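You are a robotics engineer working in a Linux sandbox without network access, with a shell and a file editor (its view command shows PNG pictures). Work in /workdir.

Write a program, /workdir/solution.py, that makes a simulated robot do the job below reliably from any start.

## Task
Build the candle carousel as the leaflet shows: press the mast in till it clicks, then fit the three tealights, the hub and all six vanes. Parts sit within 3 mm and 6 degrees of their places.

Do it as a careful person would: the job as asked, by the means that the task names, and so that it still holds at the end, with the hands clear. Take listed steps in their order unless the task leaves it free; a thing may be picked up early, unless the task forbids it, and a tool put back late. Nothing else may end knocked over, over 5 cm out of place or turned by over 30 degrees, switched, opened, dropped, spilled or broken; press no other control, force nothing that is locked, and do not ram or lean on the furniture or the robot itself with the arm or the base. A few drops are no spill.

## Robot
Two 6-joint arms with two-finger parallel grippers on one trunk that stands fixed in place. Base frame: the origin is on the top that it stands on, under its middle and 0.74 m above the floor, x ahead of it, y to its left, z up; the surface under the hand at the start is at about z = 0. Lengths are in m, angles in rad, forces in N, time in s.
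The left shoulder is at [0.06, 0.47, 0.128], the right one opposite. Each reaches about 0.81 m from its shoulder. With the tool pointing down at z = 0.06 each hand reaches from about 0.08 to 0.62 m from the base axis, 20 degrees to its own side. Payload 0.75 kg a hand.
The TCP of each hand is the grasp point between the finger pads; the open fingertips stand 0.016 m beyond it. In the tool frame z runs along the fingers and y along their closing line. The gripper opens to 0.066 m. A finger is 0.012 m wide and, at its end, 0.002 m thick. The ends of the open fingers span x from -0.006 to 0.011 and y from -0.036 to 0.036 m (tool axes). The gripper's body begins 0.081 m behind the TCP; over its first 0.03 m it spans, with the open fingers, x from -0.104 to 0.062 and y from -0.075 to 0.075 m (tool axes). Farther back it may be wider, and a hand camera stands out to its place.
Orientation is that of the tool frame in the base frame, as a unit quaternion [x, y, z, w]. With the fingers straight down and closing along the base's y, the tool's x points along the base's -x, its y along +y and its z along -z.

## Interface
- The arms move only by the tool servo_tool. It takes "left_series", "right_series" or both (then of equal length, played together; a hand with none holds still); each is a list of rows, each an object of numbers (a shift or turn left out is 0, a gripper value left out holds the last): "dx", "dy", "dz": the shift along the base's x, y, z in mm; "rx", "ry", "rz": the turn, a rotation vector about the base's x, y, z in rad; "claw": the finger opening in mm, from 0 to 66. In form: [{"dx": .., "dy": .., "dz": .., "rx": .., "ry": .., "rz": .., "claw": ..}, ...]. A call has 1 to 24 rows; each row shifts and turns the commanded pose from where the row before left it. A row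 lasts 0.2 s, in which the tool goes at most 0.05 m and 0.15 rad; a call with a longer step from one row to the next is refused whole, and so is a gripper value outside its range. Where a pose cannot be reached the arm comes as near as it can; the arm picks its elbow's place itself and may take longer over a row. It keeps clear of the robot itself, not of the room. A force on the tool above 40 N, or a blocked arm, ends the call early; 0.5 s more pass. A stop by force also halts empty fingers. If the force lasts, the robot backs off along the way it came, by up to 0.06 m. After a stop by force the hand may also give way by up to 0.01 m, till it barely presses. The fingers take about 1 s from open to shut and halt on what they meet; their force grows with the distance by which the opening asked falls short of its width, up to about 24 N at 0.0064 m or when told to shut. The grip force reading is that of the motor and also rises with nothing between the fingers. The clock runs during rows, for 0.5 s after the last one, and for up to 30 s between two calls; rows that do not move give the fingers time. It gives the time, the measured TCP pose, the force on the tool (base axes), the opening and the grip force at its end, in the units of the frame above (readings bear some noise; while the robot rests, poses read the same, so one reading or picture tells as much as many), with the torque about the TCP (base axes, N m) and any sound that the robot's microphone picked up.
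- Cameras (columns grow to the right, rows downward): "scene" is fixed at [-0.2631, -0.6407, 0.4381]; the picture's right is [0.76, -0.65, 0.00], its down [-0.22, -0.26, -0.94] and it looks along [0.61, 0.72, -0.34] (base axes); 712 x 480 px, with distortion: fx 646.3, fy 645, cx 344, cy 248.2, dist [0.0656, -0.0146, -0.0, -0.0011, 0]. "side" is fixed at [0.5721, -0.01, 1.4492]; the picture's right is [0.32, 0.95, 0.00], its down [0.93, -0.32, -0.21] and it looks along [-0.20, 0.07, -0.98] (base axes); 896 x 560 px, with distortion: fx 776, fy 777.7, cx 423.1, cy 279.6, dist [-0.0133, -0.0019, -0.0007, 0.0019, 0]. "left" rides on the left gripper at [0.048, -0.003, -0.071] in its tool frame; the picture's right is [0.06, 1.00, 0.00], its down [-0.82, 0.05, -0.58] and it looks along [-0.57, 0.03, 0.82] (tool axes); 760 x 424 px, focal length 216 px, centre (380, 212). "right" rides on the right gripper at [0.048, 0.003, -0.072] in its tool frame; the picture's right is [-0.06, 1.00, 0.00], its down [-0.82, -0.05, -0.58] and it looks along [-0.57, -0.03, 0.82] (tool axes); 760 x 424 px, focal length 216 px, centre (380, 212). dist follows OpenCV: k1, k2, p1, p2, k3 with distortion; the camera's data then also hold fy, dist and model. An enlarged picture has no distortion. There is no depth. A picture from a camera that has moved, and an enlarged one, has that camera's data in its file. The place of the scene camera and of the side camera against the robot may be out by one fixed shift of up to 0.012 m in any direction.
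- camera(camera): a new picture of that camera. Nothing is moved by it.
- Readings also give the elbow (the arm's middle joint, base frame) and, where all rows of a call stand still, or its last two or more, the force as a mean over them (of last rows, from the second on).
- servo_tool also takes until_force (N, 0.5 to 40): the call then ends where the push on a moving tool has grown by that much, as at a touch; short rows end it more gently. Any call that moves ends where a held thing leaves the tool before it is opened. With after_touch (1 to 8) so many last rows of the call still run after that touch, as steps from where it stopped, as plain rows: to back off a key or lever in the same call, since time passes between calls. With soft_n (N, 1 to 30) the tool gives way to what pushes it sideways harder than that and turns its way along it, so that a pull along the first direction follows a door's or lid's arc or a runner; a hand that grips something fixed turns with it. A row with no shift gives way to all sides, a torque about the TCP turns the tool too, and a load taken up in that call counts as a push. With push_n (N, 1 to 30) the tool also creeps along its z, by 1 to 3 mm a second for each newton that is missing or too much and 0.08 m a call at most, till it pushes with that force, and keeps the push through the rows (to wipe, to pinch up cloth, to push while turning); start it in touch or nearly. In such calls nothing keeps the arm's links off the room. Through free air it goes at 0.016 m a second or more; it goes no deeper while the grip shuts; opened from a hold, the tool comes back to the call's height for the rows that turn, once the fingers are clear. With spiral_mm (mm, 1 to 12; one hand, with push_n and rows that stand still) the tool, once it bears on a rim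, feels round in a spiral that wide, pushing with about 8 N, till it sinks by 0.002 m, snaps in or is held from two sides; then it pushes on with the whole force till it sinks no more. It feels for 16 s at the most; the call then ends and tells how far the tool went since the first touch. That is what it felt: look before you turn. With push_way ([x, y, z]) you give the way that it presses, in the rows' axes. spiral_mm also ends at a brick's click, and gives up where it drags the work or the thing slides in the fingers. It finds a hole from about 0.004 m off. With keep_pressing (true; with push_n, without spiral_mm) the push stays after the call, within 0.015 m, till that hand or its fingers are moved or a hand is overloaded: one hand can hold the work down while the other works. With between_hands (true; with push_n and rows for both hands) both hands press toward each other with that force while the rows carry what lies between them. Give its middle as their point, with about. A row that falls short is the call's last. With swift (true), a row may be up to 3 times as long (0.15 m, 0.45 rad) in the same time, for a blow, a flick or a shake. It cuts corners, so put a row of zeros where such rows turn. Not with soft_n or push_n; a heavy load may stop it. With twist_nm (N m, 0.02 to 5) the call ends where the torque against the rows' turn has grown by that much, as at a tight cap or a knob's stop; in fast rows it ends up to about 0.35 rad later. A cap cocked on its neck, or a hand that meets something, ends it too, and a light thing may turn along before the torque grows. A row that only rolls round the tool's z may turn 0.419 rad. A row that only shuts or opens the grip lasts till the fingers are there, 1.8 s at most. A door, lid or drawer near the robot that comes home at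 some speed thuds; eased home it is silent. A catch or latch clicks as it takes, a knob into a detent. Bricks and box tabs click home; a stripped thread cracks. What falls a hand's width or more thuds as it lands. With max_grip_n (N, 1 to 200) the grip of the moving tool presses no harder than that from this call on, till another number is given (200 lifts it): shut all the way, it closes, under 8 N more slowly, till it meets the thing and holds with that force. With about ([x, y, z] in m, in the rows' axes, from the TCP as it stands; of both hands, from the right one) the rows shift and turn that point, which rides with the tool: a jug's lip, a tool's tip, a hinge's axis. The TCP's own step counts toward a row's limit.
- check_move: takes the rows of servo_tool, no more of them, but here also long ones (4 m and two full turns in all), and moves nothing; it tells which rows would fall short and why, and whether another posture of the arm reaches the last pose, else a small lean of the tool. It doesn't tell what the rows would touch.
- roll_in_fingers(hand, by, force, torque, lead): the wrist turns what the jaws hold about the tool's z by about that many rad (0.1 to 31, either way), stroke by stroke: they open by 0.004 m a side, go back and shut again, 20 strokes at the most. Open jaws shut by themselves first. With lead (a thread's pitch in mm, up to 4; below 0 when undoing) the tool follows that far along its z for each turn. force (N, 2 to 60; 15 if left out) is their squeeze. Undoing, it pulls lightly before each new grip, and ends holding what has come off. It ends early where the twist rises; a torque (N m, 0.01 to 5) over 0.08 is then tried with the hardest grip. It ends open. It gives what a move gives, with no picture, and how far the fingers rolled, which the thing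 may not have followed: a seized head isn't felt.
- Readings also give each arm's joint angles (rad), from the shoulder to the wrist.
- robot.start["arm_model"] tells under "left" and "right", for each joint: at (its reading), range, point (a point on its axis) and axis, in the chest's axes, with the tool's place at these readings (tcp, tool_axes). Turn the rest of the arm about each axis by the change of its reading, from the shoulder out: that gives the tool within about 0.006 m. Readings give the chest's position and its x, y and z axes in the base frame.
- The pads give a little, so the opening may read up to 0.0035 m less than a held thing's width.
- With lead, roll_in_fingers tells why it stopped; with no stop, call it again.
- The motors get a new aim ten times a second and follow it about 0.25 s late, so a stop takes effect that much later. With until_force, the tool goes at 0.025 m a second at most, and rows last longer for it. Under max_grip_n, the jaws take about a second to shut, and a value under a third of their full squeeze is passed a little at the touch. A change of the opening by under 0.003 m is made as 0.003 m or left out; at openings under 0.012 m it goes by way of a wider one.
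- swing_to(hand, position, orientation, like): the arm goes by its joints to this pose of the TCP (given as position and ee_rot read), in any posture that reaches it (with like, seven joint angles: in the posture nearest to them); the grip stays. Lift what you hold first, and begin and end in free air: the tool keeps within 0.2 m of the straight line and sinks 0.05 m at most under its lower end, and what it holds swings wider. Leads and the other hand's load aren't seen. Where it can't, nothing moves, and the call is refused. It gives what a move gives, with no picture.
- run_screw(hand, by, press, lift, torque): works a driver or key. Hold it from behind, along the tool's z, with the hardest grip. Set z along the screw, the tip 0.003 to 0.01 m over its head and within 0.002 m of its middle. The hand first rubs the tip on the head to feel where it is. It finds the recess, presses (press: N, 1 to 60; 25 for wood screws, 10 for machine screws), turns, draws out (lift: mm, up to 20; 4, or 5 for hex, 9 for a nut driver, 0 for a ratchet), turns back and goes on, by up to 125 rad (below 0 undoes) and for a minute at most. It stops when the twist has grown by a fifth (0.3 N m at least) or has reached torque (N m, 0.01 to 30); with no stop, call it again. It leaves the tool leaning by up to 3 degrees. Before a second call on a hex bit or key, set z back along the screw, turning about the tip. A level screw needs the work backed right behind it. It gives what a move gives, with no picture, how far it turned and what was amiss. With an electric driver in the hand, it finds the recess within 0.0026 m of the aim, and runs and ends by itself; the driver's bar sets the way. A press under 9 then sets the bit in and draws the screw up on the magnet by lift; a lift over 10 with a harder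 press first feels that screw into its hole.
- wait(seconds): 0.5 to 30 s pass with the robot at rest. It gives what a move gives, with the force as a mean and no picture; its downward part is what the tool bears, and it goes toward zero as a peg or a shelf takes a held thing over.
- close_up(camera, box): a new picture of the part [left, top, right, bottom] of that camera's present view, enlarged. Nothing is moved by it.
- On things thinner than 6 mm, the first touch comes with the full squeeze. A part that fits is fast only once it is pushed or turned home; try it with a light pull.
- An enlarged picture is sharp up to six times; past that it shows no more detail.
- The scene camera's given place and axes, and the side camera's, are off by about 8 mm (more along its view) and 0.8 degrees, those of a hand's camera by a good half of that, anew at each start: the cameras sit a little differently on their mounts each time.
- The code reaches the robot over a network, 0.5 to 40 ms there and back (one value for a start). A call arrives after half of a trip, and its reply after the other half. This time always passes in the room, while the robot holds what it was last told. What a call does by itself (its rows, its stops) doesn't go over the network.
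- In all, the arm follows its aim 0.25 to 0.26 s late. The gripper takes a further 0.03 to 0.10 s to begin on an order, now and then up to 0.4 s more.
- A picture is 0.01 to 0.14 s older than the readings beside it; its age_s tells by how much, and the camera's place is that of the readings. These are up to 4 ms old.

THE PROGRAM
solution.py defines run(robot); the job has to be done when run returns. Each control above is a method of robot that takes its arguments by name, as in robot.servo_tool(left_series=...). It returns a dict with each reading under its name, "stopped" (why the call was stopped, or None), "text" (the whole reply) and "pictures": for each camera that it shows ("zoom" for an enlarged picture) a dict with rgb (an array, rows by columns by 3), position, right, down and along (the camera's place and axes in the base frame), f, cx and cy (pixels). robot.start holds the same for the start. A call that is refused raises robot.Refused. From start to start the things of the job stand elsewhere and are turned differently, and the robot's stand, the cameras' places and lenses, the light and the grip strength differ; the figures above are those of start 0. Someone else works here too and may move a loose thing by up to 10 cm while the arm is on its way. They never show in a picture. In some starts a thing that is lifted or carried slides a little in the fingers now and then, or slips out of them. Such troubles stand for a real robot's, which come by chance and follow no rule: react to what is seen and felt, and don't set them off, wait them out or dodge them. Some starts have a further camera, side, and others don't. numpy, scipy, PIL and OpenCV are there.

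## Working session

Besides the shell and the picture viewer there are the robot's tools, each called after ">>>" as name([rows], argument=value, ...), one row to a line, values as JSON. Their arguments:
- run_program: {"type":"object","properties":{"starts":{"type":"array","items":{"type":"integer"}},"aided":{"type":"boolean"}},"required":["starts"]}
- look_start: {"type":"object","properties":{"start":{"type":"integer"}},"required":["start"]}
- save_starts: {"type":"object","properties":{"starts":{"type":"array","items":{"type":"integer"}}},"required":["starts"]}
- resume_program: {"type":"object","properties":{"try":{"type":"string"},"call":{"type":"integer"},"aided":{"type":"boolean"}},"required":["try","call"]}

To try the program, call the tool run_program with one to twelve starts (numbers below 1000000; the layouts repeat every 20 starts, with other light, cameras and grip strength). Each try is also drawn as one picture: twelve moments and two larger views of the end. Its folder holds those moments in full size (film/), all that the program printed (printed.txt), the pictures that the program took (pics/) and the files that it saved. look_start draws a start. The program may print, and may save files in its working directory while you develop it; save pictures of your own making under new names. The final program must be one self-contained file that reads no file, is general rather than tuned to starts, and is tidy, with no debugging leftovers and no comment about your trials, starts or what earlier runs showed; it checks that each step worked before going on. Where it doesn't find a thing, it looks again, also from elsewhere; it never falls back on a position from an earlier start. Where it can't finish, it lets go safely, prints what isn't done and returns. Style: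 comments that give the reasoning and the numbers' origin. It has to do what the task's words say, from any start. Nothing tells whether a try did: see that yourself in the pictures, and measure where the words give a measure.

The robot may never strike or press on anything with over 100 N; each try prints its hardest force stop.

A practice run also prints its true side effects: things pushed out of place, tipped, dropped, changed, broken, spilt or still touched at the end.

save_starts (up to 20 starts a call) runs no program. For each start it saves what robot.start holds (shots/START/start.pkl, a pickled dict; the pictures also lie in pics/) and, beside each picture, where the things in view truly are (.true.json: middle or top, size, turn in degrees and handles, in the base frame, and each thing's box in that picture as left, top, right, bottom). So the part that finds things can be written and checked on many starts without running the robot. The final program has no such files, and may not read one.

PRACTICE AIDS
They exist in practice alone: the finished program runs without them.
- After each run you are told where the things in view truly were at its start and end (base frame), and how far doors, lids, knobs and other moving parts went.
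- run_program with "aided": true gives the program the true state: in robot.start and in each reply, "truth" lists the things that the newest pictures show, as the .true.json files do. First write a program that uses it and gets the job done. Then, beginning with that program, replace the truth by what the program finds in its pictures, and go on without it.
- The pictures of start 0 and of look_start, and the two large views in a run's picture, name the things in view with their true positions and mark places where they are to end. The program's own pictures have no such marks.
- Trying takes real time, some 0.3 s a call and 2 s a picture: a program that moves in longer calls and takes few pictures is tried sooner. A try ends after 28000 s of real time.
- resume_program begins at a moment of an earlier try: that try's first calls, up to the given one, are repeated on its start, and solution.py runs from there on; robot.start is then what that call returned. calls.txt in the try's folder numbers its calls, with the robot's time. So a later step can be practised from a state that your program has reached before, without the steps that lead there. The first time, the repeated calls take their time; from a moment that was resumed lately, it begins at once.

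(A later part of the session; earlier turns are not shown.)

```bash
cd /workdir && cat src/a_geom.py src/b_models.py
```

```text
import functools
import heapq
import itertools
import math

import cv2
import numpy as np
from scipy.spatial import ConvexHull, cKDTree

cv2.setNumThreads(1)
MM = 1e-3
DEG = math.pi / 180
X, Y, Z = np.eye(3)


# --------------------------------------------------------------------------
# Rigid motions (4x4 matrices; a_b maps coordinates of frame b into frame a)
# --------------------------------------------------------------------------

def rot(vector):
    return cv2.Rodrigues(np.asarray(vector, float))[0]


def rot_vector(R):
    axis = np.array([R[2, 1] - R[1, 2], R[0, 2] - R[2, 0], R[1, 0] - R[0, 1]]) / 2
    sine, cosine = np.linalg.norm(axis), (np.trace(R) - 1) / 2
    if cosine < -0.999:
        return cv2.Rodrigues(np.ascontiguousarray(R))[0].ravel()
    return axis * (math.atan2(sine, cosine) / sine) if sine > 1e-9 else axis


def frame(R=None, p=(0, 0, 0)):
    M = np.eye(4)
    if R is not None:
        M[:3, :3] = R
    M[:3, 3] = p
    return M


def shift(x=0.0, y=0.0, z=0.0):
    return frame(None, (x, y, z))


def turn(axis, angle):
    return frame(rot(np.asarray(axis) * angle))


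def inverse(M):
    return frame(M[:3, :3].T, -M[:3, :3].T @ M[:3, 3])


def apply(M, points):
    return np.asarray(points) @ M[:3, :3].T + M[:3, 3]


def unit(v):
    return v / np.maximum(np.linalg.norm(v, axis=-1, keepdims=True), 1e-12)


def difference(A, B):
    """Shift and rotation vector, both in world axes, that take pose A to pose B."""
    return np.r_[B[:3, 3] - A[:3, 3], rot_vector(B[:3, :3] @ A[:3, :3].T)]


def moved(M, step):
    """The inverse of difference(): M shifted, and turned about its own origin."""
    return frame(rot(step[3:]) @ M[:3, :3], M[:3, 3] + step[:3])


def apart(A, B):
    d = difference(A, B)
    return np.linalg.norm(d[:3]), np.linalg.norm(d[3:])


def swing(a, b):
    """The smallest rotation that takes direction a to direction b."""
    axis = np.cross(a, b)
    if np.linalg.norm(axis) < 1e-9 and np.dot(a, b) < 0:
        return rot(math.pi * unit(np.cross(a, [0.36, 0.48, 0.8])))
    return rot(unit(axis) * math.atan2(np.linalg.norm(axis), np.dot(a, b)))


def tilt(M):
    return math.acos(np.clip(M[2, 2], -1, 1))


def yaw(M):
    return math.atan2(M[1, 0], M[0, 0])


def level(M):
    return frame(swing(M[:3, 2], Z) @ M[:3, :3], M[:3, 3])


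def orthonormal(M):
    u, _, vt = np.linalg.svd(M[:3, :3])
    return frame(u @ vt, M[:3, 3])


def stack_dot(a, b):
    return np.einsum("...i,...i->...", a, b)


# --------------------------------------------------------------------------
# Shapes: unions of convex solids. One model serves to fit pictures, to work
# out what hides what, and to check clearances.
# --------------------------------------------------------------------------

class Solid:
    """The convex hull of some points (in mm), with its face planes and edges; see-through without a colour."""

    def __init__(self, points, colour=None, outline=True):
        points = np.asarray(points, float) * MM
        hull = ConvexHull(points)
        self.colour = colour
        self.corners = points[hull.vertices]
        _, first = np.unique(np.round(hull.equations * [1, 1, 1, 100], 4) + 0.0, axis=0, return_index=True)
        self.normals, self.offsets = hull.equations[first, :3], hull.equations[first, 3]
        self.centre = (self.corners.min(0) + self.corners.max(0)) / 2
        self.radius = np.linalg.norm(self.corners - self.centre, axis=1).max()
        self.triangles = points[hull.simplices]
        self.triangle_normals = hull.equations[:, :3]
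        self.edges = []
        for face, others in enumerate(hull.neighbors if outline else ()):
            for k, other in enumerate(others):
                n1, n2 = hull.equations[face, :3], hull.equations[other, :3]
                if other > face and n1 @ n2 < 0.9995:
                    a, b = points[np.delete(hull.simplices[face], k)]
                    # Only folds sharper than 60 degrees show reliably as a step in shade.
                    self.edges.append((a, b, n1, n2, n1 @ n2 < 0.5, colour, None))


def ring(radius, sides=32):
    angles = np.arange(sides) * 2 * math.pi / sides
    return radius * np.c_[np.cos(angles), np.sin(angles)]


def rectangle(x0, x1, y0, y1):
    return np.array([[x0, y0], [x1, y0], [x1, y1], [x0, y1]], float)


def rounded(x0, x1, y0, y1, radius):
    arc = ring(radius, 12)[:4]
    centres = rectangle(x0 + radius, x1 - radius, y0 + radius, y1 - radius)
    return np.vstack([turned(arc, (k + 2) * math.pi / 2) + centre for k, centre in enumerate(centres)])


def at_height(outline, z):
    return np.c_[outline, np.full(len(outline), float(z))]


def prism(outline, z0, z1):
    return np.vstack([at_height(outline, z0), at_height(outline, z1)])


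def chamfered(outline, z0, z1, chamfer):
    """A prism from z0 to z1 whose edges at z1 are broken."""
    return np.vstack([prism(outline, z0, z1 - math.copysign(chamfer, z1 - z0)), at_height(grown(outline, -chamfer), z1)])


def box(x0, x1, y0, y1, z0, z1):
    return prism(rectangle(x0, x1, y0, y1), z0, z1)


def lathe(profile, sides=32):
    return np.vstack([at_height(ring(r, sides), z) for r, z in profile])


def turned(outline, angle):
    c, s = math.cos(angle), math.sin(angle)
    return np.asarray(outline) @ np.array([[c, s], [-s, c]])


def grown(outline, by):
    """A counter-clockwise outline with every side moved outward."""
    along = unit(np.roll(outline, -1, 0) - outline)
    out = np.c_[along[:, 1], -along[:, 0]]
    before = np.roll(out, 1, 0)
    return outline + by * (out + before) / np.maximum(1 + stack_dot(out, before), 0.3)[:, None]


def hole_edges(outline, top, chamfer, colour):
    """The edges of a chamfered hole in a level face (mm).

    The chamfer is lit like the face, so what shows is its lower edge, or its
    upper edge where the chamfer itself is turned away from the camera.
    """
    lower = at_height(outline, top - chamfer) * MM
    upper = at_height(grown(outline, chamfer), top) * MM
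    edges = []
    for i in range(len(outline)):
        j = (i + 1) % len(outline)
        inward = np.cross(Z, unit(lower[j] - lower[i]))
        slope = unit(inward + Z)
        edges.append((lower[i], lower[j], slope, inward, True, colour, top * MM))
        edges.append((upper[i], upper[j], Z, slope, False, colour, top * MM))
    return edges


def rim_edges(outline, z, colour):
    """The rim of a level face, for things whose sides don't show reliably (mm)."""
    rim = at_height(outline, z) * MM
    return [(a, b, Z, unit(0.01 * np.cross(unit(b - a), Z) - Z), False, colour, None)
            for a, b in zip(np.roll(rim, 1, 0), rim)]


class Shape:
    """A rigid thing, with points strewn along its edges and over its skin."""

    def __init__(self, solids, spacing, edges=()):
        self.solids = solids
        self.opaque = [s for s in solids if s.colour]
        self.corners = np.vstack([s.corners for s in solids])
        self.centre = (self.corners.min(0) + self.corners.max(0)) / 2
        self.radius = np.linalg.norm(self.corners - self.centre, axis=1).max()
        rows = []
        for a, b, n1, n2, fold, colour, face_z in [e for s in self.opaque for e in s.edges] + list(edges):
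            count = max(1, round(np.linalg.norm(b - a) / (spacing * MM)))
            along, out = unit(b - a), unit(n1 + n2)
            for t in (np.arange(count) + 0.5) / count:
                p = a + t * (b - a)
                probe = p + 0.3 * MM * out if face_z is None else np.r_[p[:2], face_z + 0.2 * MM]
                rows.append(np.r_[p, along, n1, n2, probe, fold, colour, face_z is not None])
        rows = np.array(rows).reshape(-1, 18)
        rows = rows[self.distance(rows[:, 12:15], self.opaque) > 0]
        self.points, self.along, self.normal1, self.normal2, self.probes = (rows[:, i:i + 3] for i in range(0, 15, 3))
        self.fold, self.colour, self.in_hole = rows[:, 15] > 0, rows[:, 16].astype(int), rows[:, 17] > 0

    def distance(self, points, solids=None):
        """Signed distance of points from the shape; near corners it errs on the short side."""
        return np.min([(points @ s.normals.T + s.offsets).max(-1) for s in solids or self.solids], axis=0)

    @functools.cache
    def skin(self, spacing, visible=False):
        """Points about `spacing` mm apart all over the surface, with their normals and colours."""
        rng = np.random.default_rng(0)
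        rows = []
        solids = self.opaque if visible else self.solids
        for s in solids:
            a, b, c = s.triangles.transpose(1, 0, 2)
            area = np.linalg.norm(np.cross(b - a, c - a), axis=1) / 2
            pick = rng.choice(len(area), int(8 * area.sum() / (spacing * MM) ** 2) + 8, p=area / area.sum())
            points = np.einsum("nk,nkj->nj", rng.dirichlet((1, 1, 1), len(pick)), s.triangles[pick])
            rows.append(np.c_[points, s.triangle_normals[pick], np.full(len(pick), s.colour or 0)])
        rows = np.vstack(rows)
        rows = rows[self.distance(rows[:, :3] + 0.1 * MM * rows[:, 3:6], solids) > 0]
        cells = np.c_[np.floor(rows[:, :3] / (spacing * MM)), np.round(rows[:, 3:6] * 0.8)]
        rows = rows[np.unique(cells, axis=0, return_index=True)[1]]
        return rows[:, :3], rows[:, 3:6], rows[:, 6].astype(int)

    @functools.cache
    def outposts(self):
        """Some thirty points that span the shape."""
        points = np.vstack([self.corners, self.skin(4)[0]])
        chosen = [np.argmax(np.linalg.norm(points - self.centre, axis=1))]
        nearest = np.inf
        for _ in range(29):
            nearest = np.minimum(nearest, np.linalg.norm(points - points[chosen[-1]], axis=1))
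            chosen.append(np.argmax(nearest))
        return points[chosen]

    def hides(self, eye, points):
        """Which points are hidden from the eye (both in this shape's frame)."""
        hidden = np.zeros(len(points), bool)
        rays = points - eye
        square = np.maximum(stack_dot(rays, rays), 1e-12)
        for s in self.opaque:
            to_centre = s.centre - eye
            t = np.clip(rays @ to_centre / square, 0, 1)
            miss = t * t * square - 2 * t * (rays @ to_centre) + to_centre @ to_centre
            near = np.flatnonzero((miss < s.radius ** 2) & ~hidden)
            if len(near):
                slope = rays[near] @ s.normals.T
                slope[np.abs(slope) < 1e-12] = 1e-12
                t = -(s.normals @ eye + s.offsets) / slope
                enter = np.where(slope < 0, t, 0).max(1)
                leave = np.where(slope > 0, t, 1).min(1)
                hidden[near] = np.maximum(enter, 0) < np.minimum(leave, 1)
        return hidden
# --------------------------------------------------------------------------
# The kit and the gripper. Sizes are in mm and were measured in close-ups.
# The world frame lies on the table under the middle of the work board.
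# --------------------------------------------------------------------------

TEAL, PINK, WOOD, BRASS, RED, WHITE, BLACK, GREY = range(1, 9)
BOARD_HALF, BOARD_TOP = np.array([0.16, 0.4]), 0.009
HOLDERS = [(x, y) for x in (-90, -15, 60) for y in (-135, -260)]
HOLDER_TOP = 26
STAND = (70, 150)
BASE_RADIUS, BASE_HEIGHT = 82.1, 20
POCKET_DEPTH = 8
HUB_TOP, SLOT_RADIUS = 14.8, 20.55
PEG_LENGTH, SHANK_HEIGHT, SHANK_WIDTH = 14, 13.4, 8.9
HALF_POCKET = np.array([(20.3, 0), (17.5, 4), (13.1, 9.1), (8.7, 13.9), (3.7, 18.5), (-1.5, 21.6), (-7, 23.1),
                        (-12.7, 22.4), (-17.4, 19.1), (-19.6, 14), (-18.9, 9.1), (-15.8, 5), (-13.5, 0)])
POCKET = np.vstack([HALF_POCKET, HALF_POCKET[-2:0:-1] * [1, -1]])
# In the base's frame; the hearts point outward.
POCKETS = [turn(Z, k * 120 * DEG + math.pi) @ shift(0.05, 0, (BASE_HEIGHT - POCKET_DEPTH) * MM) for k in range(3)]
# In the hub's frame; a vane's frame has its origin where the peg meets the shank, x toward the petal.
SLOTS = [turn(Z, k * 60 * DEG) @ shift(SLOT_RADIUS * MM, 0, HUB_TOP * MM) for k in range(6)]
# The petal's frame in the vane's: x along its midrib, z normal to it.
PETAL = shift(0.0207, 0, 0.011) @ turn(X, 31.5 * DEG)


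def board_shape():
    outline = rectangle(-160, 160, -400, 400)
    return Shape([Solid(prism(outline, 0, 9), TEAL, False)], 5, rim_edges(outline, 9, TEAL))


def blocks_shape():
    """The six vane holders and the mast's stand, which are glued to the board."""
    solids = [Solid(chamfered(rounded(-7, 7, -37, 11, 3) + at, 9, HOLDER_TOP, 0.8), WOOD) for at in HOLDERS]
    solids.append(Solid(chamfered(rounded(-16, 16, -16, 16, 3) + STAND, 9, 27, 0.8), WOOD))
    holes = [e for at in HOLDERS for e in hole_edges(rectangle(-2.8, 2.8, -3.8, 3.8) + at, HOLDER_TOP, 1.2, WOOD)]
    return Shape(solids, 1.5, holes)


def base_shape():
    holes = hole_edges(ring(5.2, 20), BASE_HEIGHT, 1.2, WHITE)
    for pocket in POCKETS:
        holes += hole_edges(turned(POCKET + [50, 0], yaw(pocket)), BASE_HEIGHT, 1.15, WHITE)
    return Shape([Solid(prism(ring(BASE_RADIUS, 48), 0, BASE_HEIGHT), WHITE)], 2, holes)


def mast_shape():
    return Shape([Solid(lathe([(4, 0), (5, 1), (5, 14.5)], 24), BRASS),
                  Solid(lathe([(11, 14), (11, 16.8), (6.3, 21.6)], 24), BRASS),
                  Solid(lathe([(6.25, 15), (6.25, 128), (4.2, 130)], 24), BRASS),
                  Solid(lathe([(2, 129), (2, 147), (0.3, 150)], 12), GREY)], 1.5)


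def hub_shape():
    slot = rectangle(SLOT_RADIUS - 3.7, SLOT_RADIUS + 3.7, -2.75, 2.75)
    holes = [e for k in range(6) for e in hole_edges(turned(slot, k * 60 * DEG), HUB_TOP, 1.25, WOOD)]
    return Shape([Solid(chamfered(ring(28.1, 48), 0, HUB_TOP, 1), WOOD),
                  Solid(lathe([(7.5, 5), (7.5, 30.5), (4.9, 33.7), (3.7, 34)], 24), WOOD)], 1, holes)


def vane_shape():
    t = np.arange(28) * 2 * math.pi / 28
    petal = np.c_[33 * (1 - np.cos(t)), 16.43 * np.sin(t) * (1 - 0.3 * np.cos(t))]
    return Shape([Solid(box(-4.45, 35.5, -SHANK_WIDTH / 2, SHANK_WIDTH / 2, 0, SHANK_HEIGHT), WOOD),
                  Solid(chamfered(rectangle(-3.5, 3.5, -2.5, 2.5), 1, -PEG_LENGTH, 1), WOOD),
                  Solid(apply(PETAL, prism(petal, -0.85, 0.85) * MM) / MM, PINK)], 1)


def tealight_shape():
    """Red wax in a clear cup; only the top of the wax shows crisply."""
    cup, wax = grown(POCKET, -1.5), grown(POCKET, -2.5)
    halves = (slice(0, 13), list(range(12, 24)) + [0])
    return Shape([Solid(prism(cup[half], 0, 18), None, False) for half in halves]
                 + [Solid(prism(wax[half], 1, 15), RED, False) for half in halves]
                 + [Solid(prism(ring(0.8, 6), 15, 24), None, False)], 1, rim_edges(wax, 15, RED))


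TIP = np.array([0.00355, 0, 0.0157])    # between the ends of the fingers, in the tool frame
WIDE_OPEN = 0.066


def finger_section(z):
    """A finger tapers to 10 x 1.6 mm; its inner face leans by 6 degrees, so that the tips meet first."""
    back = TIP[2] / MM - z
    return at_height(rectangle(-1.4 - 0.377 * back, 8.5 + 0.199 * back, 0.108 * back, 1.6 + 0.448 * back), z)


@functools.cache
def fingers_shape(opening_mm):
    solids = []
    for side in (1, -1):
        def placed(points):
            return (points + [0, opening_mm / 2, 0]) * [1, side, 1]
        end = Solid(placed(np.vstack([finger_section(15.7), finger_section(-26)])), BLACK)
        end.edges = [e[:4] + (False,) + e[5:] for e in end.edges if max(e[0][2], e[1][2]) > 0]
        shoulder = np.vstack([finger_section(-26), at_height(rectangle(-24, 21.5, 6, 25.5), -42)])
        heel = np.vstack([shoulder[4:], box(-27.5, 30, 7.3, 29, -63, -51)])
        solids += [end] + [Solid(placed(p), BLACK, False) for p in (shoulder, heel, box(-20, 22, 8.4, 29, -82, -62))]
    return Shape(solids, 1.5)


def gripper_shape():
    """Rail, motor, wrist, hand camera with its stalk, and the housing opposite to it."""
    boxes = [(-40, 32, -75, 75, -108, -80), (-42, 34, -24, 24, -146, -108), (-40, 40, -40, 40, -230, -146),
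             (39, 63, -11, 11, -100, -73), (30, 42, -4, 4, -92, -82),
             (-105, -56, -24, 24, -138, -84), (-60, -38, -16, 16, -134, -106)]
    return Shape([Solid(box(*b), BLACK, False) for b in boxes], 1)


BOARD, BLOCKS, BASE, MAST, HUB, VANE, TEALIGHT, GRIPPER = (
    board_shape(), blocks_shape(), base_shape(), mast_shape(), hub_shape(), vane_shape(), tealight_shape(),
    gripper_shape())
```

```bash
cd /workdir && cat src/c_vision.py src/d_kinematics.py
```

```text
# --------------------------------------------------------------------------
# Pictures: colours, and fitting shapes to the edges that a picture shows
# --------------------------------------------------------------------------

def ramp(value, low, high):
    return np.clip((value - low) / (high - low), 0, 1)


def chroma(rgb):
    """log(R/G) and log(B/G), which hardly change with brightness; +8 tames the grain in shadows."""
    logs = np.log(rgb + np.float32(8))
    return logs[..., 0] - logs[..., 1], logs[..., 2] - logs[..., 1]


def likeness(colour, rgb, cast):
    """How much pixels look like a material, from 0 to 1.

    In chroma() the board lies at (-0.33, 0), petals near (0.42, 0.15), wood
    near (0.27, -0.38), brass near (0.23, -0.9) and wax near (1.2, 0.27).
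    """
    a, b = chroma(rgb)
    a, b = a - cast[0], b - cast[1]
    bright = np.maximum(np.maximum(rgb[..., 0], rgb[..., 1]), rgb[..., 2])
    if colour == TEAL:
        return ramp(-a, 0.10, 0.20) * ramp(-np.abs(b), -0.3, -0.2) * ramp(bright, 20, 35)
    if colour == PINK:
        return ramp(a, 0.05, 0.16) * ramp(b - 0.12 * a, 0.0, 0.045) * ramp(-a, -0.9, -0.7) * ramp(bright, 25, 45)
    if colour == WOOD:
        return ramp(-b, 0.13, 0.24) * ramp(a, -0.03, 0.08) * ramp(bright, 25, 45)
    if colour == BRASS:
        return ramp(-b, 0.4, 0.6)
    if colour == RED:
        return ramp(a, 0.55, 0.85) * ramp(b, -0.2, -0.05)
    grey = ramp(-np.hypot(a, b), -0.24, -0.14)
    if colour == BLACK:
        return ramp(-np.hypot(a, b), -0.35, -0.22) * ramp(-bright, -105, -75) * ramp(a, -0.2, -0.1)
    return grey * ramp(bright, 50, 90) if colour == WHITE else grey


def colour_cast(rgb):
    """The camera's colour cast, from how the board departs from its usual colour."""
    pixels = rgb[::3, ::3].reshape(-1, 3).astype(np.float32)
    a, b = chroma(pixels)
    teal = (a < -0.17) & (np.abs(b) < 0.25) & (pixels[:, 1] > 60)
    return (np.median(a[teal]) + 0.33, np.median(b[teal])) if teal.sum() > 300 else None


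class Thing:
    def __init__(self, name, shape, pose):
        self.name, self.shape, self.pose = name, shape, pose


class View:
    """A picture, with the pose of its camera (x right, y down, z along the view)."""

    def __init__(self, picture, pose, cast):
        self.rgb = np.ascontiguousarray(picture["rgb"], np.uint8)
        self.f, self.middle = float(picture["f"]), np.array([picture["cx"], picture["cy"]], float) - 0.5
        self.size = np.array(self.rgb.shape[1::-1])
        self.pose, self.cast = pose, cast
        self.blockers = []      # the robot's own parts, where they stood when this was taken
        self.masks = {}
        self._smooth = None

    @property
    def smooth(self):
        if self._smooth is None:
            self._smooth = cv2.GaussianBlur(self.rgb, (0, 0), 0.6)
        return self._smooth

    def project(self, points):
        local = (np.asarray(points) - self.pose[:3, 3]) @ self.pose[:3, :3]
        depth = local[..., 2]
        return self.f * local[..., :2] / np.maximum(depth, 1e-4)[..., None] + self.middle, depth

    def inside(self, pixels, depth, margin=2):
        return (depth > 0.01) & np.all((pixels > margin) & (pixels < self.size - 1 - margin), axis=-1)

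    def rays(self, pixels):
        flat = (np.asarray(pixels, float) - self.middle) / self.f
        return unit(np.concatenate([flat, np.ones(flat.shape[:-1] + (1,))], -1) @ self.pose[:3, :3].T)

    def on_plane(self, pixels, z):
        rays = self.rays(pixels)
        return self.pose[:3, 3] + rays * ((z - self.pose[2, 3]) / np.minimum(rays[..., 2], -1e-3))[..., None]

    def mask(self, colour):
        if colour not in self.masks:
            like = likeness(colour, self.smooth.astype(np.float32), self.cast)
            self.masks[colour] = (like * 255).astype(np.uint8)
        return self.masks[colour]

    def sample(self, pixels):
        grid = np.asarray(pixels, np.float32)
        return cv2.remap(self.smooth, grid[..., 0], grid[..., 1], cv2.INTER_LINEAR,
                         borderMode=cv2.BORDER_REPLICATE).astype(np.float32)

    def unhidden(self, points, things):
        """Which world points no thing hides."""
        eye = self.pose[:3, 3]
        seen = np.ones(len(points), bool)
        if not len(points):
            return seen
        # Stop a little short, or what a thing rests on would hide the edges that touch it.
        points = points + 1.5 * MM * unit(eye - points)
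        rays = points - eye
        square = stack_dot(rays, rays)
        for thing in list(things) + self.blockers:
            centre = apply(thing.pose, thing.shape.centre) - eye
            t = np.clip(rays @ centre / square, 0, 1)
            near = seen & (t * t * square - 2 * t * (rays @ centre) + centre @ centre < thing.shape.radius ** 2)
            if near.any():
                back = inverse(thing.pose)
                seen[near] = ~thing.shape.hides(apply(back, eye), apply(back, points[near]))
        return seen

    def forget(self):
        """Free the memory that can be worked out again."""
        self.masks, self._smooth = {}, None


def visible_edges(view, thing, others, limit=450):
    """Edge points of a thing that should show: world points, pixels, outward picture normals, ..."""
    shape, R = thing.shape, thing.pose[:3, :3]
    to_eye = unit(apply(inverse(thing.pose), view.pose[:3, 3]) - shape.points)
    face1, face2 = stack_dot(to_eye, shape.normal1), stack_dot(to_eye, shape.normal2)
    outline = face1 * face2 < 0
    # A fold counts only where both faces show some width.
    index = np.flatnonzero(outline | (shape.fold & (np.minimum(face1, face2) > 0.2)))
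    points = apply(thing.pose, shape.points[index])
    pixels, depth = view.project(points)
    keep = view.inside(pixels, depth)
    keep[keep] = view.unhidden(apply(thing.pose, shape.probes[index[keep]]), [thing] + list(others))
    keep = np.flatnonzero(keep)
    if len(keep) > limit:
        keep = keep[np.linspace(0, len(keep) - 1, limit).astype(int)]
    index, points, pixels, depth = index[keep], points[keep], pixels[keep], depth[keep]
    along = view.project(points + 0.1 * MM * shape.along[index] @ R.T)[0] - pixels
    normals = unit(np.c_[along[:, 1], -along[:, 0]])
    out = view.project(points + 0.1 * MM * (shape.normal1[index] + shape.normal2[index]) @ R.T)[0] - pixels
    normals *= np.where(stack_dot(normals, out) < 0, -1, 1)[:, None]
    return points, pixels, normals, depth, index, outline[index]


def match_edges(view, thing, others, reach):
    """Look across every visible model edge, up to `reach` (m), for the real one."""
    points, pixels, normals, depth, index, outline = visible_edges(view, thing, others)
    if len(points) < 3:
        return None
    shape = thing.shape
    span = np.clip(reach * view.f / depth, 2.0, 60.0)
    steps = np.arange(-int(span.max()) - 4, int(span.max()) + 5)
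    across = pixels[:, None] + steps[None, :, None] * normals[:, None]
    sideways = np.c_[-normals[:, 1], normals[:, 0]][:, None]
    rgb = (view.sample(across - sideways) + view.sample(across) + view.sample(across + sideways)) / 3
    step = np.linalg.norm(rgb[:, 2:] - rgb[:, :-2], axis=2) / 2
    like = np.empty(rgb.shape[:2], np.float32)
    colours = shape.colour[index]
    for colour in np.unique(colours):
        like[colours == colour] = likeness(colour, rgb[colours == colour], view.cast)
    # Columns from here on stand for steps[3:-3].
    before, here, after = step[:, 1:-3], step[:, 2:-2], step[:, 3:-1]
    inner, outer = (like[:, :-6] + like[:, 1:-5]) / 2, (like[:, 5:-1] + like[:, 6:]) / 2
    brightness = rgb.sum(2)
    darker = brightness[:, 5:-1] < brightness[:, 1:-5]
    plausible = np.where(outline[:, None], (0.04 + inner) * (1.25 - outer), 0.3 * inner * outer)
    plausible = np.where(shape.in_hole[index, None], inner * darker, plausible)
    # The fingers' own outline is no edge of anything behind them.
    if BLACK not in colours:
        black = likeness(BLACK, rgb, view.cast) * ramp(-brightness, -170, -120)
        plausible *= np.where(shape.in_hole[index, None], 1, 1 - 0.9 * black[:, 6:])
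    strength = here / (here + 5) * plausible * (here >= before) * (here > after) * (here > 1.5)
    offsets = steps[3:-3]
    nearness = np.exp(-(offsets / span[:, None]) ** 2) * (np.abs(offsets) <= span[:, None])
    rows, best = np.arange(len(points)), np.argmax(strength * nearness, axis=1)
    b, h, a = before[rows, best], here[rows, best], after[rows, best]
    offset = offsets[best] + np.clip((a - b) / (2 * np.maximum(2 * h - a - b, 1e-3)), -0.5, 0.5)
    weight = np.clip(strength[rows, best] * 1.5, 0, 1) * (nearness[rows, best] > 0)
    return dict(view=view, thing=thing, local=shape.points[index], normals=normals, weight=weight, span=span,
                goal=stack_dot(normals, pixels) + offset, outline=outline, colours=colours, depth=depth)


def edge_rows(match, pivot):
    """Misfit (px) of matched edges, and its change with a small motion of the thing about a pivot."""
    view, normals = match["view"], match["normals"]
    points = apply(match["thing"].pose, match["local"])
    pixels, depth = view.project(points)
    flat = (pixels - view.middle) / view.f
    slope = np.c_[normals, -stack_dot(normals, flat)] @ view.pose[:3, :3].T * (view.f / depth)[:, None]
    return match["goal"] - stack_dot(normals, pixels), np.c_[slope, np.cross(points - pivot, slope)]


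class Fit:
    """The outcome of a fit: the share of edge points found, how many should show, and the certainty."""

    def __init__(self, share=0.0, count=0, information=None, matches=()):
        self.share, self.count, self.matches = share, count, matches
        self.information = np.zeros((6, 6)) if information is None else information

    def doubt(self):
        """Standard deviation of the place (m) and the turn (rad), in their worst directions."""
        spread = np.linalg.inv(self.information + np.diag([1e2] * 3 + [1.0] * 3))
        return tuple(math.sqrt(np.linalg.eigvalsh(spread[s, s])[-1]) for s in (slice(0, 3), slice(3, 6)))


def prior(place, angle):
    """Information matrix of a belief with these standard deviations (one number, or one per axis)."""
    return np.diag(1 / np.r_[np.broadcast_to(place, 3), np.broadcast_to(angle, 3)] ** 2)


def fit_edges(pairs, movers, scene, reaches, belief, expected=None):
    """Move `movers` (things, or views) as one body till the (view, thing) pairs agree.

    `reaches` are the search widths (mm) of the rounds. `belief` is the
    information that the first mover has the `expected` pose (or its present one).
    """
    lead = movers[0]
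    expected = lead.pose.copy() if expected is None else expected
    sign = -1 if isinstance(lead, View) else 1
    matches, information = [], np.zeros((6, 6))
    for reach in reaches:
        matches = [match_edges(view, thing, [t for t in scene if t is not thing], reach * MM) for view, thing in pairs]
        matches = [m for m in matches if m]
        if not matches:
            return Fit()
        for narrowing in (1.0, 0.7, 0.5):
            information, pull = np.zeros((6, 6)), np.zeros(6)
            for m in matches:
                misfit, jacobian = edge_rows(m, lead.pose[:3, 3])
                width = np.maximum(m["span"] * narrowing, 1.3)
                # An edge is good to about a third of a pixel and 0.15 mm of model, and
                # neighbouring points err alike, so that about six of them count as one.
                variance = 6 * (0.35 ** 2 + (0.15 * MM * m["view"].f / m["depth"]) ** 2)
                weight = m["weight"] * np.clip(1 - (misfit / width) ** 2, 0, 1) ** 2 / variance
                information += jacobian.T @ (jacobian * weight[:, None])
                pull += sign * jacobian.T @ (weight * misfit)
            step = np.linalg.solve(information + belief, pull + belief @ difference(lead.pose, expected))
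            pivot = lead.pose[:3, 3]
            motion = frame(rot(step[3:]), pivot + step[:3]) @ shift(*-pivot)
            for mover in movers:
                mover.pose = motion @ mover.pose
    found = count = 0
    for m in matches:
        tolerance = np.maximum(1.0, 0.45 * MM * m["view"].f / m["depth"])
        m["good"] = (np.abs(edge_rows(m, lead.pose[:3, 3])[0]) < tolerance) & (m["weight"] > 0.1)
        found, count = found + m["good"][m["outline"]].sum(), count + m["outline"].sum()
    return Fit(found / max(count, 1), count, information, matches)
# --------------------------------------------------------------------------
# The arms' geometry (reduced from robot.start["arm_model"]) and its errors
# --------------------------------------------------------------------------

SIDE = {"left": -1, "right": 1}
UPPER_ARM = np.array([0.06, 0, 0.3])
FOREARM, WRIST_TO_TCP = 0.3, 0.1997
# Waist, shoulder, elbow, forearm roll, wrist pitch, wrist roll.
LOWEST = np.array([-3.054, -1.815, 0.035, -3.054, -1.832, -3.054])
HIGHEST = np.array([3.054, 1.221, 3.106, 3.054, 2.199, 3.054])
DOWN = np.diag([-1.0, 1.0, -1.0])


def about(axis, angles):
    """Stacked rotations about the y (1) or z (2) axis."""
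    R = np.zeros(np.shape(angles) + (3, 3))
    i, j = (axis + 1) % 3, (axis + 2) % 3
    R[..., axis, axis] = 1
    R[..., i, i] = R[..., j, j] = np.cos(angles)
    R[..., j, i] = np.sin(angles)
    R[..., i, j] = -R[..., j, i]
    return R


def links(base, q):
    """Poses of the upper arm, forearm, wrist link and tool, for one set of angles or a stack of them."""
    q = np.asarray(q, float)
    poses = np.zeros(q.shape[:-1] + (4, 4, 4))
    poses[..., 3, 3] = 1
    upper = about(2, q[..., 0]) @ about(1, q[..., 1])
    fore = upper @ about(1, q[..., 2]) @ about(2, q[..., 3])
    wrist = fore @ about(1, q[..., 4])
    for k, R in enumerate((upper, fore, wrist, wrist @ about(2, q[..., 5]))):
        poses[..., k, :3, :3] = R
    poses[..., 1, :3, 3] = upper @ UPPER_ARM
    poses[..., 2, :3, 3] = poses[..., 1, :3, 3] + FOREARM * fore[..., 2]
    poses[..., 3, :3, 3] = poses[..., 2, :3, 3] + WRIST_TO_TCP * wrist[..., 2]
    return base @ poses


def solve(base, poses, flip=1):
    """Joint angles (elbow up) for tool poses; NaN out of reach. `flip` is the sign of the wrist pitch."""
    poses = inverse(base) @ poses
    wrist = poses[..., :3, 3] - WRIST_TO_TCP * poses[..., :3, 2]
    upper, crank = np.linalg.norm(UPPER_ARM), math.atan2(UPPER_ARM[0], UPPER_ARM[2])
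    cosine = (stack_dot(wrist, wrist) - upper ** 2 - FOREARM ** 2) / (2 * upper * FOREARM)
    bend = np.arccos(np.where(np.abs(cosine) < 1, cosine, np.nan))
    waist = np.arctan2(wrist[..., 1], wrist[..., 0])
    lean = (np.arctan2(np.hypot(wrist[..., 0], wrist[..., 1]), wrist[..., 2])
            - np.arctan2(FOREARM * np.sin(bend), upper + FOREARM * cosine))
    W = np.swapaxes(about(2, waist) @ about(1, lean + bend), -1, -2) @ poses[..., :3, :3]
    return np.stack([waist, lean - crank, bend + crank, np.arctan2(flip * W[..., 1, 2], flip * W[..., 0, 2]),
                     flip * np.arccos(np.clip(W[..., 2, 2], -1, 1)),
                     np.arctan2(flip * W[..., 2, 1], -flip * W[..., 2, 0])], axis=-1)


class Calibration:
    """Where an arm truly is when its motors read given angles.

    The readings are off by degrees, but steadily so: a displaced shoulder, an
    offset in each joint and a displaced camera explain them to about half a
    millimetre. These 18 numbers are fitted to camera poses measured against
    the board, and to the fingers as their own camera sees them.
    """

    # Joint offsets; the shoulder's place and turn (wide where they also take up the first guess
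    # at the board's place); the camera's place and turn on the hand.
    SPREAD = np.r_[0.01, 0.02, 0.02, 0.05, 0.05, 0.05, 0.02, 0.02, 0.008, 0.01, 0.01, 0.05, [0.003] * 3, [0.02] * 3]

    def __init__(self, base, mount):
        self.nominal_base, self.nominal_mount = base, mount
        self.sightings = []     # (angles as read, camera pose, information)
        self.finger_sighting = None
        self.spread = np.diag(self.SPREAD ** 2)
        self.adopt(np.zeros(18))

    def adopt(self, errors):
        self.errors, self.offsets = errors, errors[:6]
        self.base, self.mount = moved(self.nominal_base, errors[6:12]), moved(self.nominal_mount, errors[12:])

    def tool(self, read_angles):
        return links(self.base, read_angles + self.offsets)[..., 3, :, :]

    def misfits(self, errors):
        self.adopt(errors)
        cameras = self.tool(np.array([s[0] for s in self.sightings]).reshape(-1, 6)) @ self.mount
        rows = [difference(s[1], camera) for s, camera in zip(self.sightings, cameras)]
        if self.finger_sighting:
            rows.append(difference(self.finger_sighting[0], self.mount))
        return np.array(rows)

    def refit(self):
        """Least squares in which a sighting counts the less, the worse it agrees with the others."""
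        floor = np.diag([0.35 * MM] * 3 + [0.06 * DEG] * 3) ** 2
        spreads = [np.linalg.inv(s[2] + np.eye(6)) + floor for s in self.sightings]
        if self.finger_sighting:
            spreads.append(np.linalg.inv(self.finger_sighting[1] + np.eye(6)) + floor / 4)
        information, errors = np.linalg.inv(spreads), self.errors
        for _ in range(2):
            misfit = self.misfits(errors)
            slope = np.stack([(self.misfits(errors + 1e-5 * e) - misfit) / 1e-5 for e in np.eye(18)], axis=-1)
            weights, weighted = np.ones(len(misfit)), information @ slope
            for _ in range(15):
                normal = np.einsum("n,nij,nik->jk", weights, slope, weighted) + np.diag(self.SPREAD ** -2)
                pull = np.einsum("n,nij,ni->j", weights, weighted, misfit) + errors / self.SPREAD ** 2
                step = -np.linalg.solve(normal, pull)
                left = misfit + slope @ step
                self.disagreement = np.einsum("ni,nij,nj->n", left, information, left) / 6
                weights = 1 / (1 + self.disagreement / 3)
            errors = errors + step
        self.spread = np.linalg.inv(normal)
        self.adopt(errors)
```

```bash
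cd /workdir && cat src/e_arm.py src/f_scene.py
```

```text
# --------------------------------------------------------------------------
# Moving an arm exactly, although its joints are soft and stick
# --------------------------------------------------------------------------

class Trouble(Exception):
    """A step did not work out; the caller looks again and tries anew."""


ROW_SHIFT, ROW_TURN, ROWS_A_CALL = 0.045, 0.14, 24     # just under servo_tool's limits


def pose_from_reading(position, quaternion):
    q = unit(np.array(quaternion, float))
    return frame(rot(2 * math.atan2(np.linalg.norm(q[:3]), q[3]) * unit(q[:3])), position)


def camera_pose(picture):
    return orthonormal(frame(np.c_[picture["right"], picture["down"], picture["along"]], picture["position"]))


def joint_axes(base, q):
    """Directions of the six joint axes, a point on each, and the link poses."""
    upper, fore, wrist, tool = poses = links(base, q)
    axes = np.array([base[:3, 2], upper[:3, 1], upper[:3, 1], fore[:3, 2], wrist[:3, 1], tool[:3, 2]])
    return axes, poses[[0, 0, 1, 2, 2, 2], :3, 3], poses


def gravity_torques(q):
    """Rough torques of the links' weight (N m); the masses are guesses that only scale the sag."""
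    axes, points, poses = joint_axes(np.eye(4), q)
    torques = np.zeros(6)
    for joints, mass, at in ((2, 0.8, 0.66 * points[2]), (3, 0.7, (points[2] + points[3]) / 2),
                             (6, 0.9, apply(poses[3], [-0.01, 0, -0.11]))):
        torques[:joints] += 9.81 * mass * stack_dot(np.cross(Z, at - points), axes)[:joints]
    return torques


class Lag:
    """How far each joint stays behind its command: a sag, plus a dead band on the side it came from.

    Both are followed by a small Kalman filter per joint; the starting values
    were measured with slow steps to and fro.
    """

    SAG = np.array([0, -2.8, -2.5, -12, -8, -8]) * 1e-3      # rad per N m

    def __init__(self):
        self.state = np.c_[np.zeros(6), np.array([2, 10.5, 7, 2.5, 3, 2]) * 1e-3]
        self.spread = np.array([np.diag([0.004 ** 2, 0.001 ** 2])] * 6)

    @property
    def band(self):
        return self.state[:, 1]

    def sag(self, q):
        return self.SAG * gravity_torques(q) + self.state[:, 0]

    def learn(self, q, lag, direction, distance):
        """`direction` is +-1 for joints that have just slid slowly, else 0."""
        self.spread[:, 0, 0] += 0.0003 ** 2 + (0.003 * min(distance, 1.0)) ** 2
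        surprise = lag - self.sag(q) - direction * self.band
        for j in range(6):
            if direction[j]:
                h = np.array([1, direction[j]])
                gain = self.spread[j] @ h / (h @ self.spread[j] @ h + 0.002 ** 2)
                self.state[j] += gain * surprise[j]
                self.spread[j] -= np.outer(gain, h @ self.spread[j])
            else:
                self.state[j, 0] += surprise[j] - np.clip(surprise[j], -self.band[j] - 0.004, self.band[j] + 0.004)
        self.state[:, 1] = np.clip(self.band, 0.001, 0.025)


class Arm:
    """One arm. `q` and `pose` are true (calibrated) values; `command` is in the motors' own terms."""

    def __init__(self, robot, side):
        self.robot, self.side = robot, side
        start = robot.start
        self.shoulder = frame(np.array(start["chest axes"]).T, start["chest position"]) @ shift(0.06, -0.47 * SIDE[side])
        self.shoulder = orthonormal(self.shoulder)
        self.other = None
        self.held = self.grip = None    # the thing in the fingers, and its pose in the tool frame
        self.casts = []
        self.lag = Lag()
        self.note(start)
        self.calibration = Calibration(self.shoulder, inverse(self.read_pose) @ camera_pose(start["pictures"][side]))
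        self.command = None

    def note(self, reply):
        self.reply = reply
        self.read_pose = pose_from_reading(reply[self.side + "_position"], reply[self.side + "_ee_rot"])
        self.opening = reply[self.side + "_opening"]
        s = SIDE[self.side]
        coarse = np.array(reply[self.side + "_joint angles"])[[0, 1, 3, 4, 5, 6]] * [s, 1, 1, s, 1, s]
        # The pose reads finer than the joints, but near a straight wrist it doesn't tell the two rolls apart.
        fine = solve(self.shoulder, self.read_pose, np.sign(coarse[4]) or 1)
        self.read_angles = fine if np.all(np.abs(fine - coarse) < 0.03) else coarse

    @property
    def q(self):
        return self.read_angles + self.calibration.offsets

    @property
    def pose(self):
        return self.calibration.tool(self.read_angles)

    def tool(self, q):
        return links(self.calibration.base, q)[..., 3, :, :]

    def angles(self, poses, flip=None):
        """True joint angles for true tool poses; NaN where out of reach or too near a joint's end."""
        q = solve(self.calibration.base, poses, flip or np.sign(self.q[4]) or 1)
        read = q - self.calibration.offsets
        usable = np.all((read > LOWEST + 0.07) & (read < HIGHEST - 0.07), axis=-1)
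        # A nearly straight elbow or wrist turns small corrections into wide swings.
        usable &= (read[..., 2] > 0.48) & (np.abs(read[..., 4]) > 0.25)
        return np.where(usable[..., None], q, np.nan)

    def call(self, method, **arguments):
        reply = method(**arguments)
        for arm in (self, self.other):
            arm.note(reply)
            if arm.held:
                arm.held.pose = arm.pose @ arm.grip
        return reply

    def anchor(self):
        """Make the command known exactly: rows are relative to it, but no reading tells it."""
        self.command = self.read_angles + self.lag.sag(self.q)
        pose = links(self.shoulder, self.command)[3]
        half = rot_vector(pose[:3, :3]) / 2
        quaternion = np.r_[math.sin(np.linalg.norm(half)) * unit(half), math.cos(np.linalg.norm(half))]
        self.call(self.robot.swing_to, hand=self.side, position=pose[:3, 3].tolist(), orientation=quaternion.tolist())

    def send(self, commands, opening=None, **options):
        """One row for each set of commanded angles. Tells whether all of them ran."""
        poses = links(self.shoulder, np.vstack([self.command, commands]))[:, 3]
        rows = [dict(zip(("dx", "dy", "dz", "rx", "ry", "rz"), (difference(a, b) * [1e3, 1e3, 1e3, 1, 1, 1]).tolist()))
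                for a, b in zip(poses, poses[1:])]
        if opening is not None:
            rows[0]["claw"] = min(66.0, max(0.0, opening / MM))
        for first in range(0, len(rows), ROWS_A_CALL):
            reply = self.call(self.robot.servo_tool, **{self.side + "_series": rows[first:first + ROWS_A_CALL]}, **options)
            if reply["stopped"] or "as far as the arm can" in reply["text"]:
                print("cut short", reply["text"][-400:])
                self.command = self.read_angles + self.lag.sag(self.q)
                return False
        self.command = commands[-1]
        return True

    def rows_between(self, a, b, speed):
        """Angles from a to b, evenly spaced so that no row is too long."""
        poses = self.tool(np.linspace(a, b, 13))
        steps = np.array([apart(p, n) for p, n in zip(poses, poses[1:])])
        count = max(12 * (steps / [ROW_SHIFT, ROW_TURN]).max() / speed, np.abs(b - a).max() / 0.3)
        return np.linspace(a, b, max(1, math.ceil(count)) + 1)[1:]

    def follow(self, path, opening=None, learn=True, rest=1, **options):
        """Go through closely spaced true angles, leading each joint by its lag; then rest for some rows."""
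        before, command = self.q, self.command
        direction, commands = np.zeros(6), []
        for q, move in zip(path, np.diff(np.vstack([before, path]), axis=0)):
            direction = np.where(np.abs(move) > 1e-4, np.sign(move), direction)
            lead = self.lag.sag(q) + direction * self.lag.band
            command = np.where(direction != 0, q - self.calibration.offsets + lead, command)
            commands.append(command)
        finished = self.send(np.array(commands + [command] * rest), opening, **options)
        gone = self.q - before
        if finished and learn:
            self.lag.learn(self.q, command - self.read_angles, direction * (np.abs(gone) > 0.002), np.linalg.norm(gone))
        return finished

    def line(self, goal, step):
        """True angles along a straight line of the tool, `step` (m) apart."""
        start = self.pose
        d = difference(start, goal)
        count = math.ceil(max(np.linalg.norm(d[:3]) / step, np.linalg.norm(d[3:]) / min(8 * step, 0.11), 1))
        poses = np.array([moved(start, d * k / count) for k in range(1, count + 1)])
        path = solve(self.calibration.base, poses, np.sign(self.q[4]) or 1)
        read = path - self.calibration.offsets
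        if not (np.all((read > LOWEST + 0.02) & (read < HIGHEST - 0.02))
                and np.abs(np.diff(np.vstack([self.q, path]), axis=0)).max() < 0.5):
            raise Trouble("a short straight move is out of reach")
        return path

    def spare_big_joints(self, path, point):
        """Leave out joint moves that are too small to be made, and let the wrist make up for them.

        A joint slips by 3 to 5 mrad at the least. At the waist that is 2 mm,
        at the wrist under 1 mm, for a lean that doesn't matter.
        """
        now = self.q
        stay = np.abs(path - now).max(0) < [0.006, 0.004, 0.004, 0, 0, 0.008]
        path = np.where(stay, now, path), path[-1]
        goal, (axes, points, poses) = self.tool(path[1]), joint_axes(self.calibration.base, path[0][-1])
        at = apply(poses[3], point)
        weights = 1 / np.array([0.3 * MM, 0.3 * MM, 1 * MM, 0.015, 0.015, 0.015])
        slope = np.c_[np.cross(axes, at - points), axes].T * weights[:, None] * ~stay
        miss = np.r_[apply(goal, point) - at, difference(poses[3], goal)[3:]] * weights
        change = np.linalg.solve(slope.T @ slope + np.eye(6) / 0.03 ** 2, slope.T @ miss)
        path = path[0] + np.linspace(0, 1, len(path[0]) + 1)[1:, None] * change
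        return np.where(np.abs(path - now).max(0) < 0.0015, now, path)

    def go(self, goal, step=0.012, within=None, point=TIP, **options):
        """Move straight to a pose; with `within` (m), correct till `point` of the tool is that near."""
        finished = self.follow(self.spare_big_joints(self.line(goal, step), point), **options)
        for _ in range(4 if within else 0):
            if not finished or self.miss(goal, point) < within:
                break
            finished = self.follow(self.spare_big_joints(self.line(goal, step), point))
        return finished

    def miss(self, goal, point=TIP):
        """How far a point of the tool is from where it should be; height counts half."""
        return np.linalg.norm((apply(self.pose, point) - apply(goal, point)) * [1, 1, 0.5])
# --------------------------------------------------------------------------
# What stands where, how near an arm comes to it, and routes around it
# --------------------------------------------------------------------------

ROUTE_MARGIN = 0.016
ROWS_PER_RAD = np.array([11, 11, 10, 7, 7, 7])      # roughly, from the row limits and each joint's lever
# Balls (link, x, y, z, radius in mm) that cover an arm; those of the fingers move with the opening.
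ARM_BALLS = ([(0, 0, 0, 200, 40), (0, 30, 0, 290, 50), (1, 0, 0, 0, 55), (2, 0, 0, 0, 45)]
             + [(1, 0, 0, z, 42) for z in (60, 120, 180, 240)]
             + [(3, 0, 0, -160, 45), (3, -4, 0, -125, 42), (3, 51, 0, -86, 20), (3, -80, 0, -111, 38)]
             + [(3, x, y, -94, 27) for x in (-22, 14) for y in (-58, -20, 20, 58)])
FINGER_BALLS = [(3, 2, 10, 7), (2, 5, 0, 9), (1, 9, -13, 13), (0, 13, -30, 19), (-12, 18, -54, 18), (14, 18, -54, 18),
                (1, 19, -72, 22)]


def arm_balls(arm, q, opening=None):
    """Centres and radii of the balls around an arm and what it holds, for stacked angles."""
    half = (arm.opening if opening is None else opening) / 2 / MM
    balls = ARM_BALLS + [(3, x, side * (y + half), z, r) for x, y, z, r in FINGER_BALLS for side in (1, -1)]
    if arm.held:
        balls = balls + [(3, *point, 4) for point in apply(arm.grip, arm.held.shape.outposts()) / MM]
    balls = np.array(balls, float)
    poses = links(arm.calibration.base, q)[..., balls[:, 0].astype(int), :3, :]
    return (poses @ np.c_[balls[:, 1:4] * MM, np.ones(len(balls))][..., None])[..., 0], balls[:, 4] * MM


def leaflet_gap(points):
    """Distance from the leaflet, which leans away behind the board wherever along it it stands."""
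    x, y, z = np.moveaxis(points, -1, 0)
    return np.maximum(np.maximum((0.168 - x) * 0.87 + z * 0.49, z - 0.27), np.abs(y) - 0.34)


class Scene:
    def __init__(self, arms):
        self.arms = arms
        self.board = Thing("board", BOARD, np.eye(4))
        self.blocks = Thing("blocks", BLOCKS, np.eye(4))
        self.base = Thing("base", BASE, shift(-0.01, 0, BOARD_TOP))
        self.mast = Thing("mast", MAST, shift(STAND[0] * MM, STAND[1] * MM, 0.013))
        self.parts = [self.mast]
        self._cloud = None, None

    @property
    def fixed(self):
        return [self.board, self.blocks, self.base]

    @property
    def things(self):
        return self.fixed + self.parts

    def standing(self):
        """The small things that are in nobody's hand."""
        return [self.blocks] + [p for p in self.parts if all(p is not arm.held for arm in self.arms)]

    def floor_gap(self, points):
        """Distance from the table, the board and the base."""
        z = points[..., 2]
        board = np.maximum((np.abs(points[..., :2]) - BOARD_HALF).max(-1), z - BOARD_TOP)
        base = np.maximum(np.linalg.norm(points[..., :2] - self.base.pose[:2, 3], axis=-1) - BASE_RADIUS * MM,
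                          z - BOARD_TOP - BASE_HEIGHT * MM)
        return np.minimum(np.minimum(z, board), base)

    def room_gap(self, points):
        """Distance from all big things: also the leaflet, the robot's trunk and the arms' feet."""
        gap = np.minimum(self.floor_gap(points), leaflet_gap(points))
        feet = [arm.calibration.base[:2, 3] for arm in self.arms]
        for centre, radius, top in [(sum(feet) / 2, 0.065, 1.0)] + [(foot, 0.09, 0.17) for foot in feet]:
            gap = np.minimum(gap, np.maximum(np.linalg.norm(points[..., :2] - centre, axis=-1) - radius, points[..., 2] - top))
        return gap

    def cloud(self):
        standing = self.standing()
        key = b"".join(t.pose.tobytes() for t in standing)
        if key != self._cloud[0]:
            self._cloud = key, cKDTree(np.vstack([apply(t.pose, t.shape.skin(4)[0]) for t in standing]))
        return self._cloud[1]

    def arm_gap(self, arm, q, opening=None, other=True):
        """How near the whole arm comes to anything, for stacked angles; coarse and on the safe side."""
        centres, radii = arm_balls(arm, q, opening)
        gaps = np.minimum(self.room_gap(centres), 0.1)
        low = centres[..., 2] - radii < 0.24
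        gaps[low] = np.minimum(gaps[low], self.cloud().query(centres[low], distance_upper_bound=0.08)[0] - 1 * MM)
        gaps = (gaps - radii).min(-1)
        # Folded tighter than this, the hand would come near its own upper arm.
        gaps = np.minimum(gaps, 0.2 * (2.95 - q[..., 2] - 0.5 * np.maximum(0, q[..., 4] - 1.2)) + ROUTE_MARGIN)
        if other:
            gaps = np.minimum(gaps, ball_gap(centres, radii, *arm_balls(arm.other, arm.other.q)))
        return gaps

    def hand_gap(self, tool, opening, things):
        """How near a hand comes to the room and to some things; good to about a millimetre."""
        fingers = fingers_shape(round(opening / MM))
        corners = apply(tool, np.vstack([fingers.corners, GRIPPER.corners]))
        gap = min(self.room_gap(corners).min(), self.floor_gap(apply(tool, fingers.skin(9)[0])).min(), 0.03)
        back = inverse(tool)
        for thing in things:
            if gap < 0:
                break
            gap = min(gap, gap_to_hand(back @ thing.pose, thing.shape, fingers, gap))
        return gap

    def route(self, arm, goal, opening=None, other=True):
        """Way points from where the arm is to the goal's angles: the shortest way through a lazy road map."""
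        ends = np.array([arm.q, goal])
        end_balls = arm_balls(arm, ends, opening)[0]
        end_gaps = self.arm_gap(arm, ends, opening, other)

        def free(q):
            # Near its ends a route may be as tight as they are, but it has to get clear soon.
            away = np.linalg.norm(arm_balls(arm, q, opening)[0][:, None] - end_balls, axis=-1).max(-1)
            needed = np.minimum(ROUTE_MARGIN, (end_gaps - 1.5 * MM + 0.15 * away).min(-1))
            return self.arm_gap(arm, q, opening, other) >= needed

        def passable(a, b):
            return free(np.linspace(a, b, 3 + int(4 * np.linalg.norm((b - a) * ROWS_PER_RAD)))).all()

        if passable(*ends):
            return [goal]
        rng = np.random.default_rng(0)
        poses = arm.tool(ends)
        lifted = [shift(z=up) @ pose @ shift(z=-back) for pose in poses
                  for up, back in ((0.03, 0), (0.07, 0), (0.13, 0), (0, 0.04), (0.06, 0.05))]
        strewn = (ends[0] + rng.uniform(-0.1, 1.1, (90, 1)) * (ends[1] - ends[0])
                  + rng.normal([0, -0.25, -0.1, 0, 0.1, 0], [0.25, 0.25, 0.25, 0.2, 0.25, 0.2], (90, 6)))
        nodes = np.vstack([arm.angles(np.array(lifted)), arm.angles(arm.tool(strewn))])
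        nodes = nodes[~np.isnan(nodes).any(1)]
        nodes = np.vstack([ends, nodes[free(nodes)]])
        lengths = np.linalg.norm((nodes[:, None] - nodes) * ROWS_PER_RAD, axis=-1) + 3
        queue, came_from = [(0, 0, 0, 0)], {}
        for _ in range(700):
            if not queue:
                break
            _, cost, node, parent = heapq.heappop(queue)
            if node in came_from or (node and not passable(nodes[parent], nodes[node])):
                continue
            came_from[node] = parent
            if node == 1:
                way = [1]
                while came_from[way[0]]:
                    way.insert(0, came_from[way[0]])
                return list(nodes[way])
            for after in set(range(len(nodes))) - set(came_from):
                total = cost + lengths[node, after]
                heapq.heappush(queue, (total + 1.5 * (lengths[after, 1] - 3), total, after, node))
        return None


def ball_gap(centres, radii, other_centres, other_radii):
    square = (stack_dot(centres, centres)[..., None] + stack_dot(other_centres, other_centres)[..., None, :]
              - 2 * centres @ np.swapaxes(other_centres, -1, -2))
    return (np.sqrt(np.maximum(square, 0)) - radii[:, None] - other_radii).min((-1, -2))


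def gap_to_hand(pose, shape, fingers, enough):
    """Distance of a shape (posed in the tool frame) from the hand; `enough` if it is farther than that."""
    middle = np.array([-0.02, 0, -0.07])
    if np.linalg.norm(apply(pose, shape.centre) - middle) > shape.radius + 0.13 + enough:
        return enough
    points = apply(pose, np.vstack([shape.skin(3)[0], shape.corners]))
    gap = enough
    for hand in (fingers, GRIPPER):
        near = points[np.all((points > hand.corners.min(0) - gap) & (points < hand.corners.max(0) + gap), axis=1)]
        if len(near):
            gap = min(gap, hand.distance(near).min())
    tips = fingers.corners[fingers.corners[:, 2] > 0]
    return min(gap, shape.distance(apply(inverse(pose), tips)).min())
```

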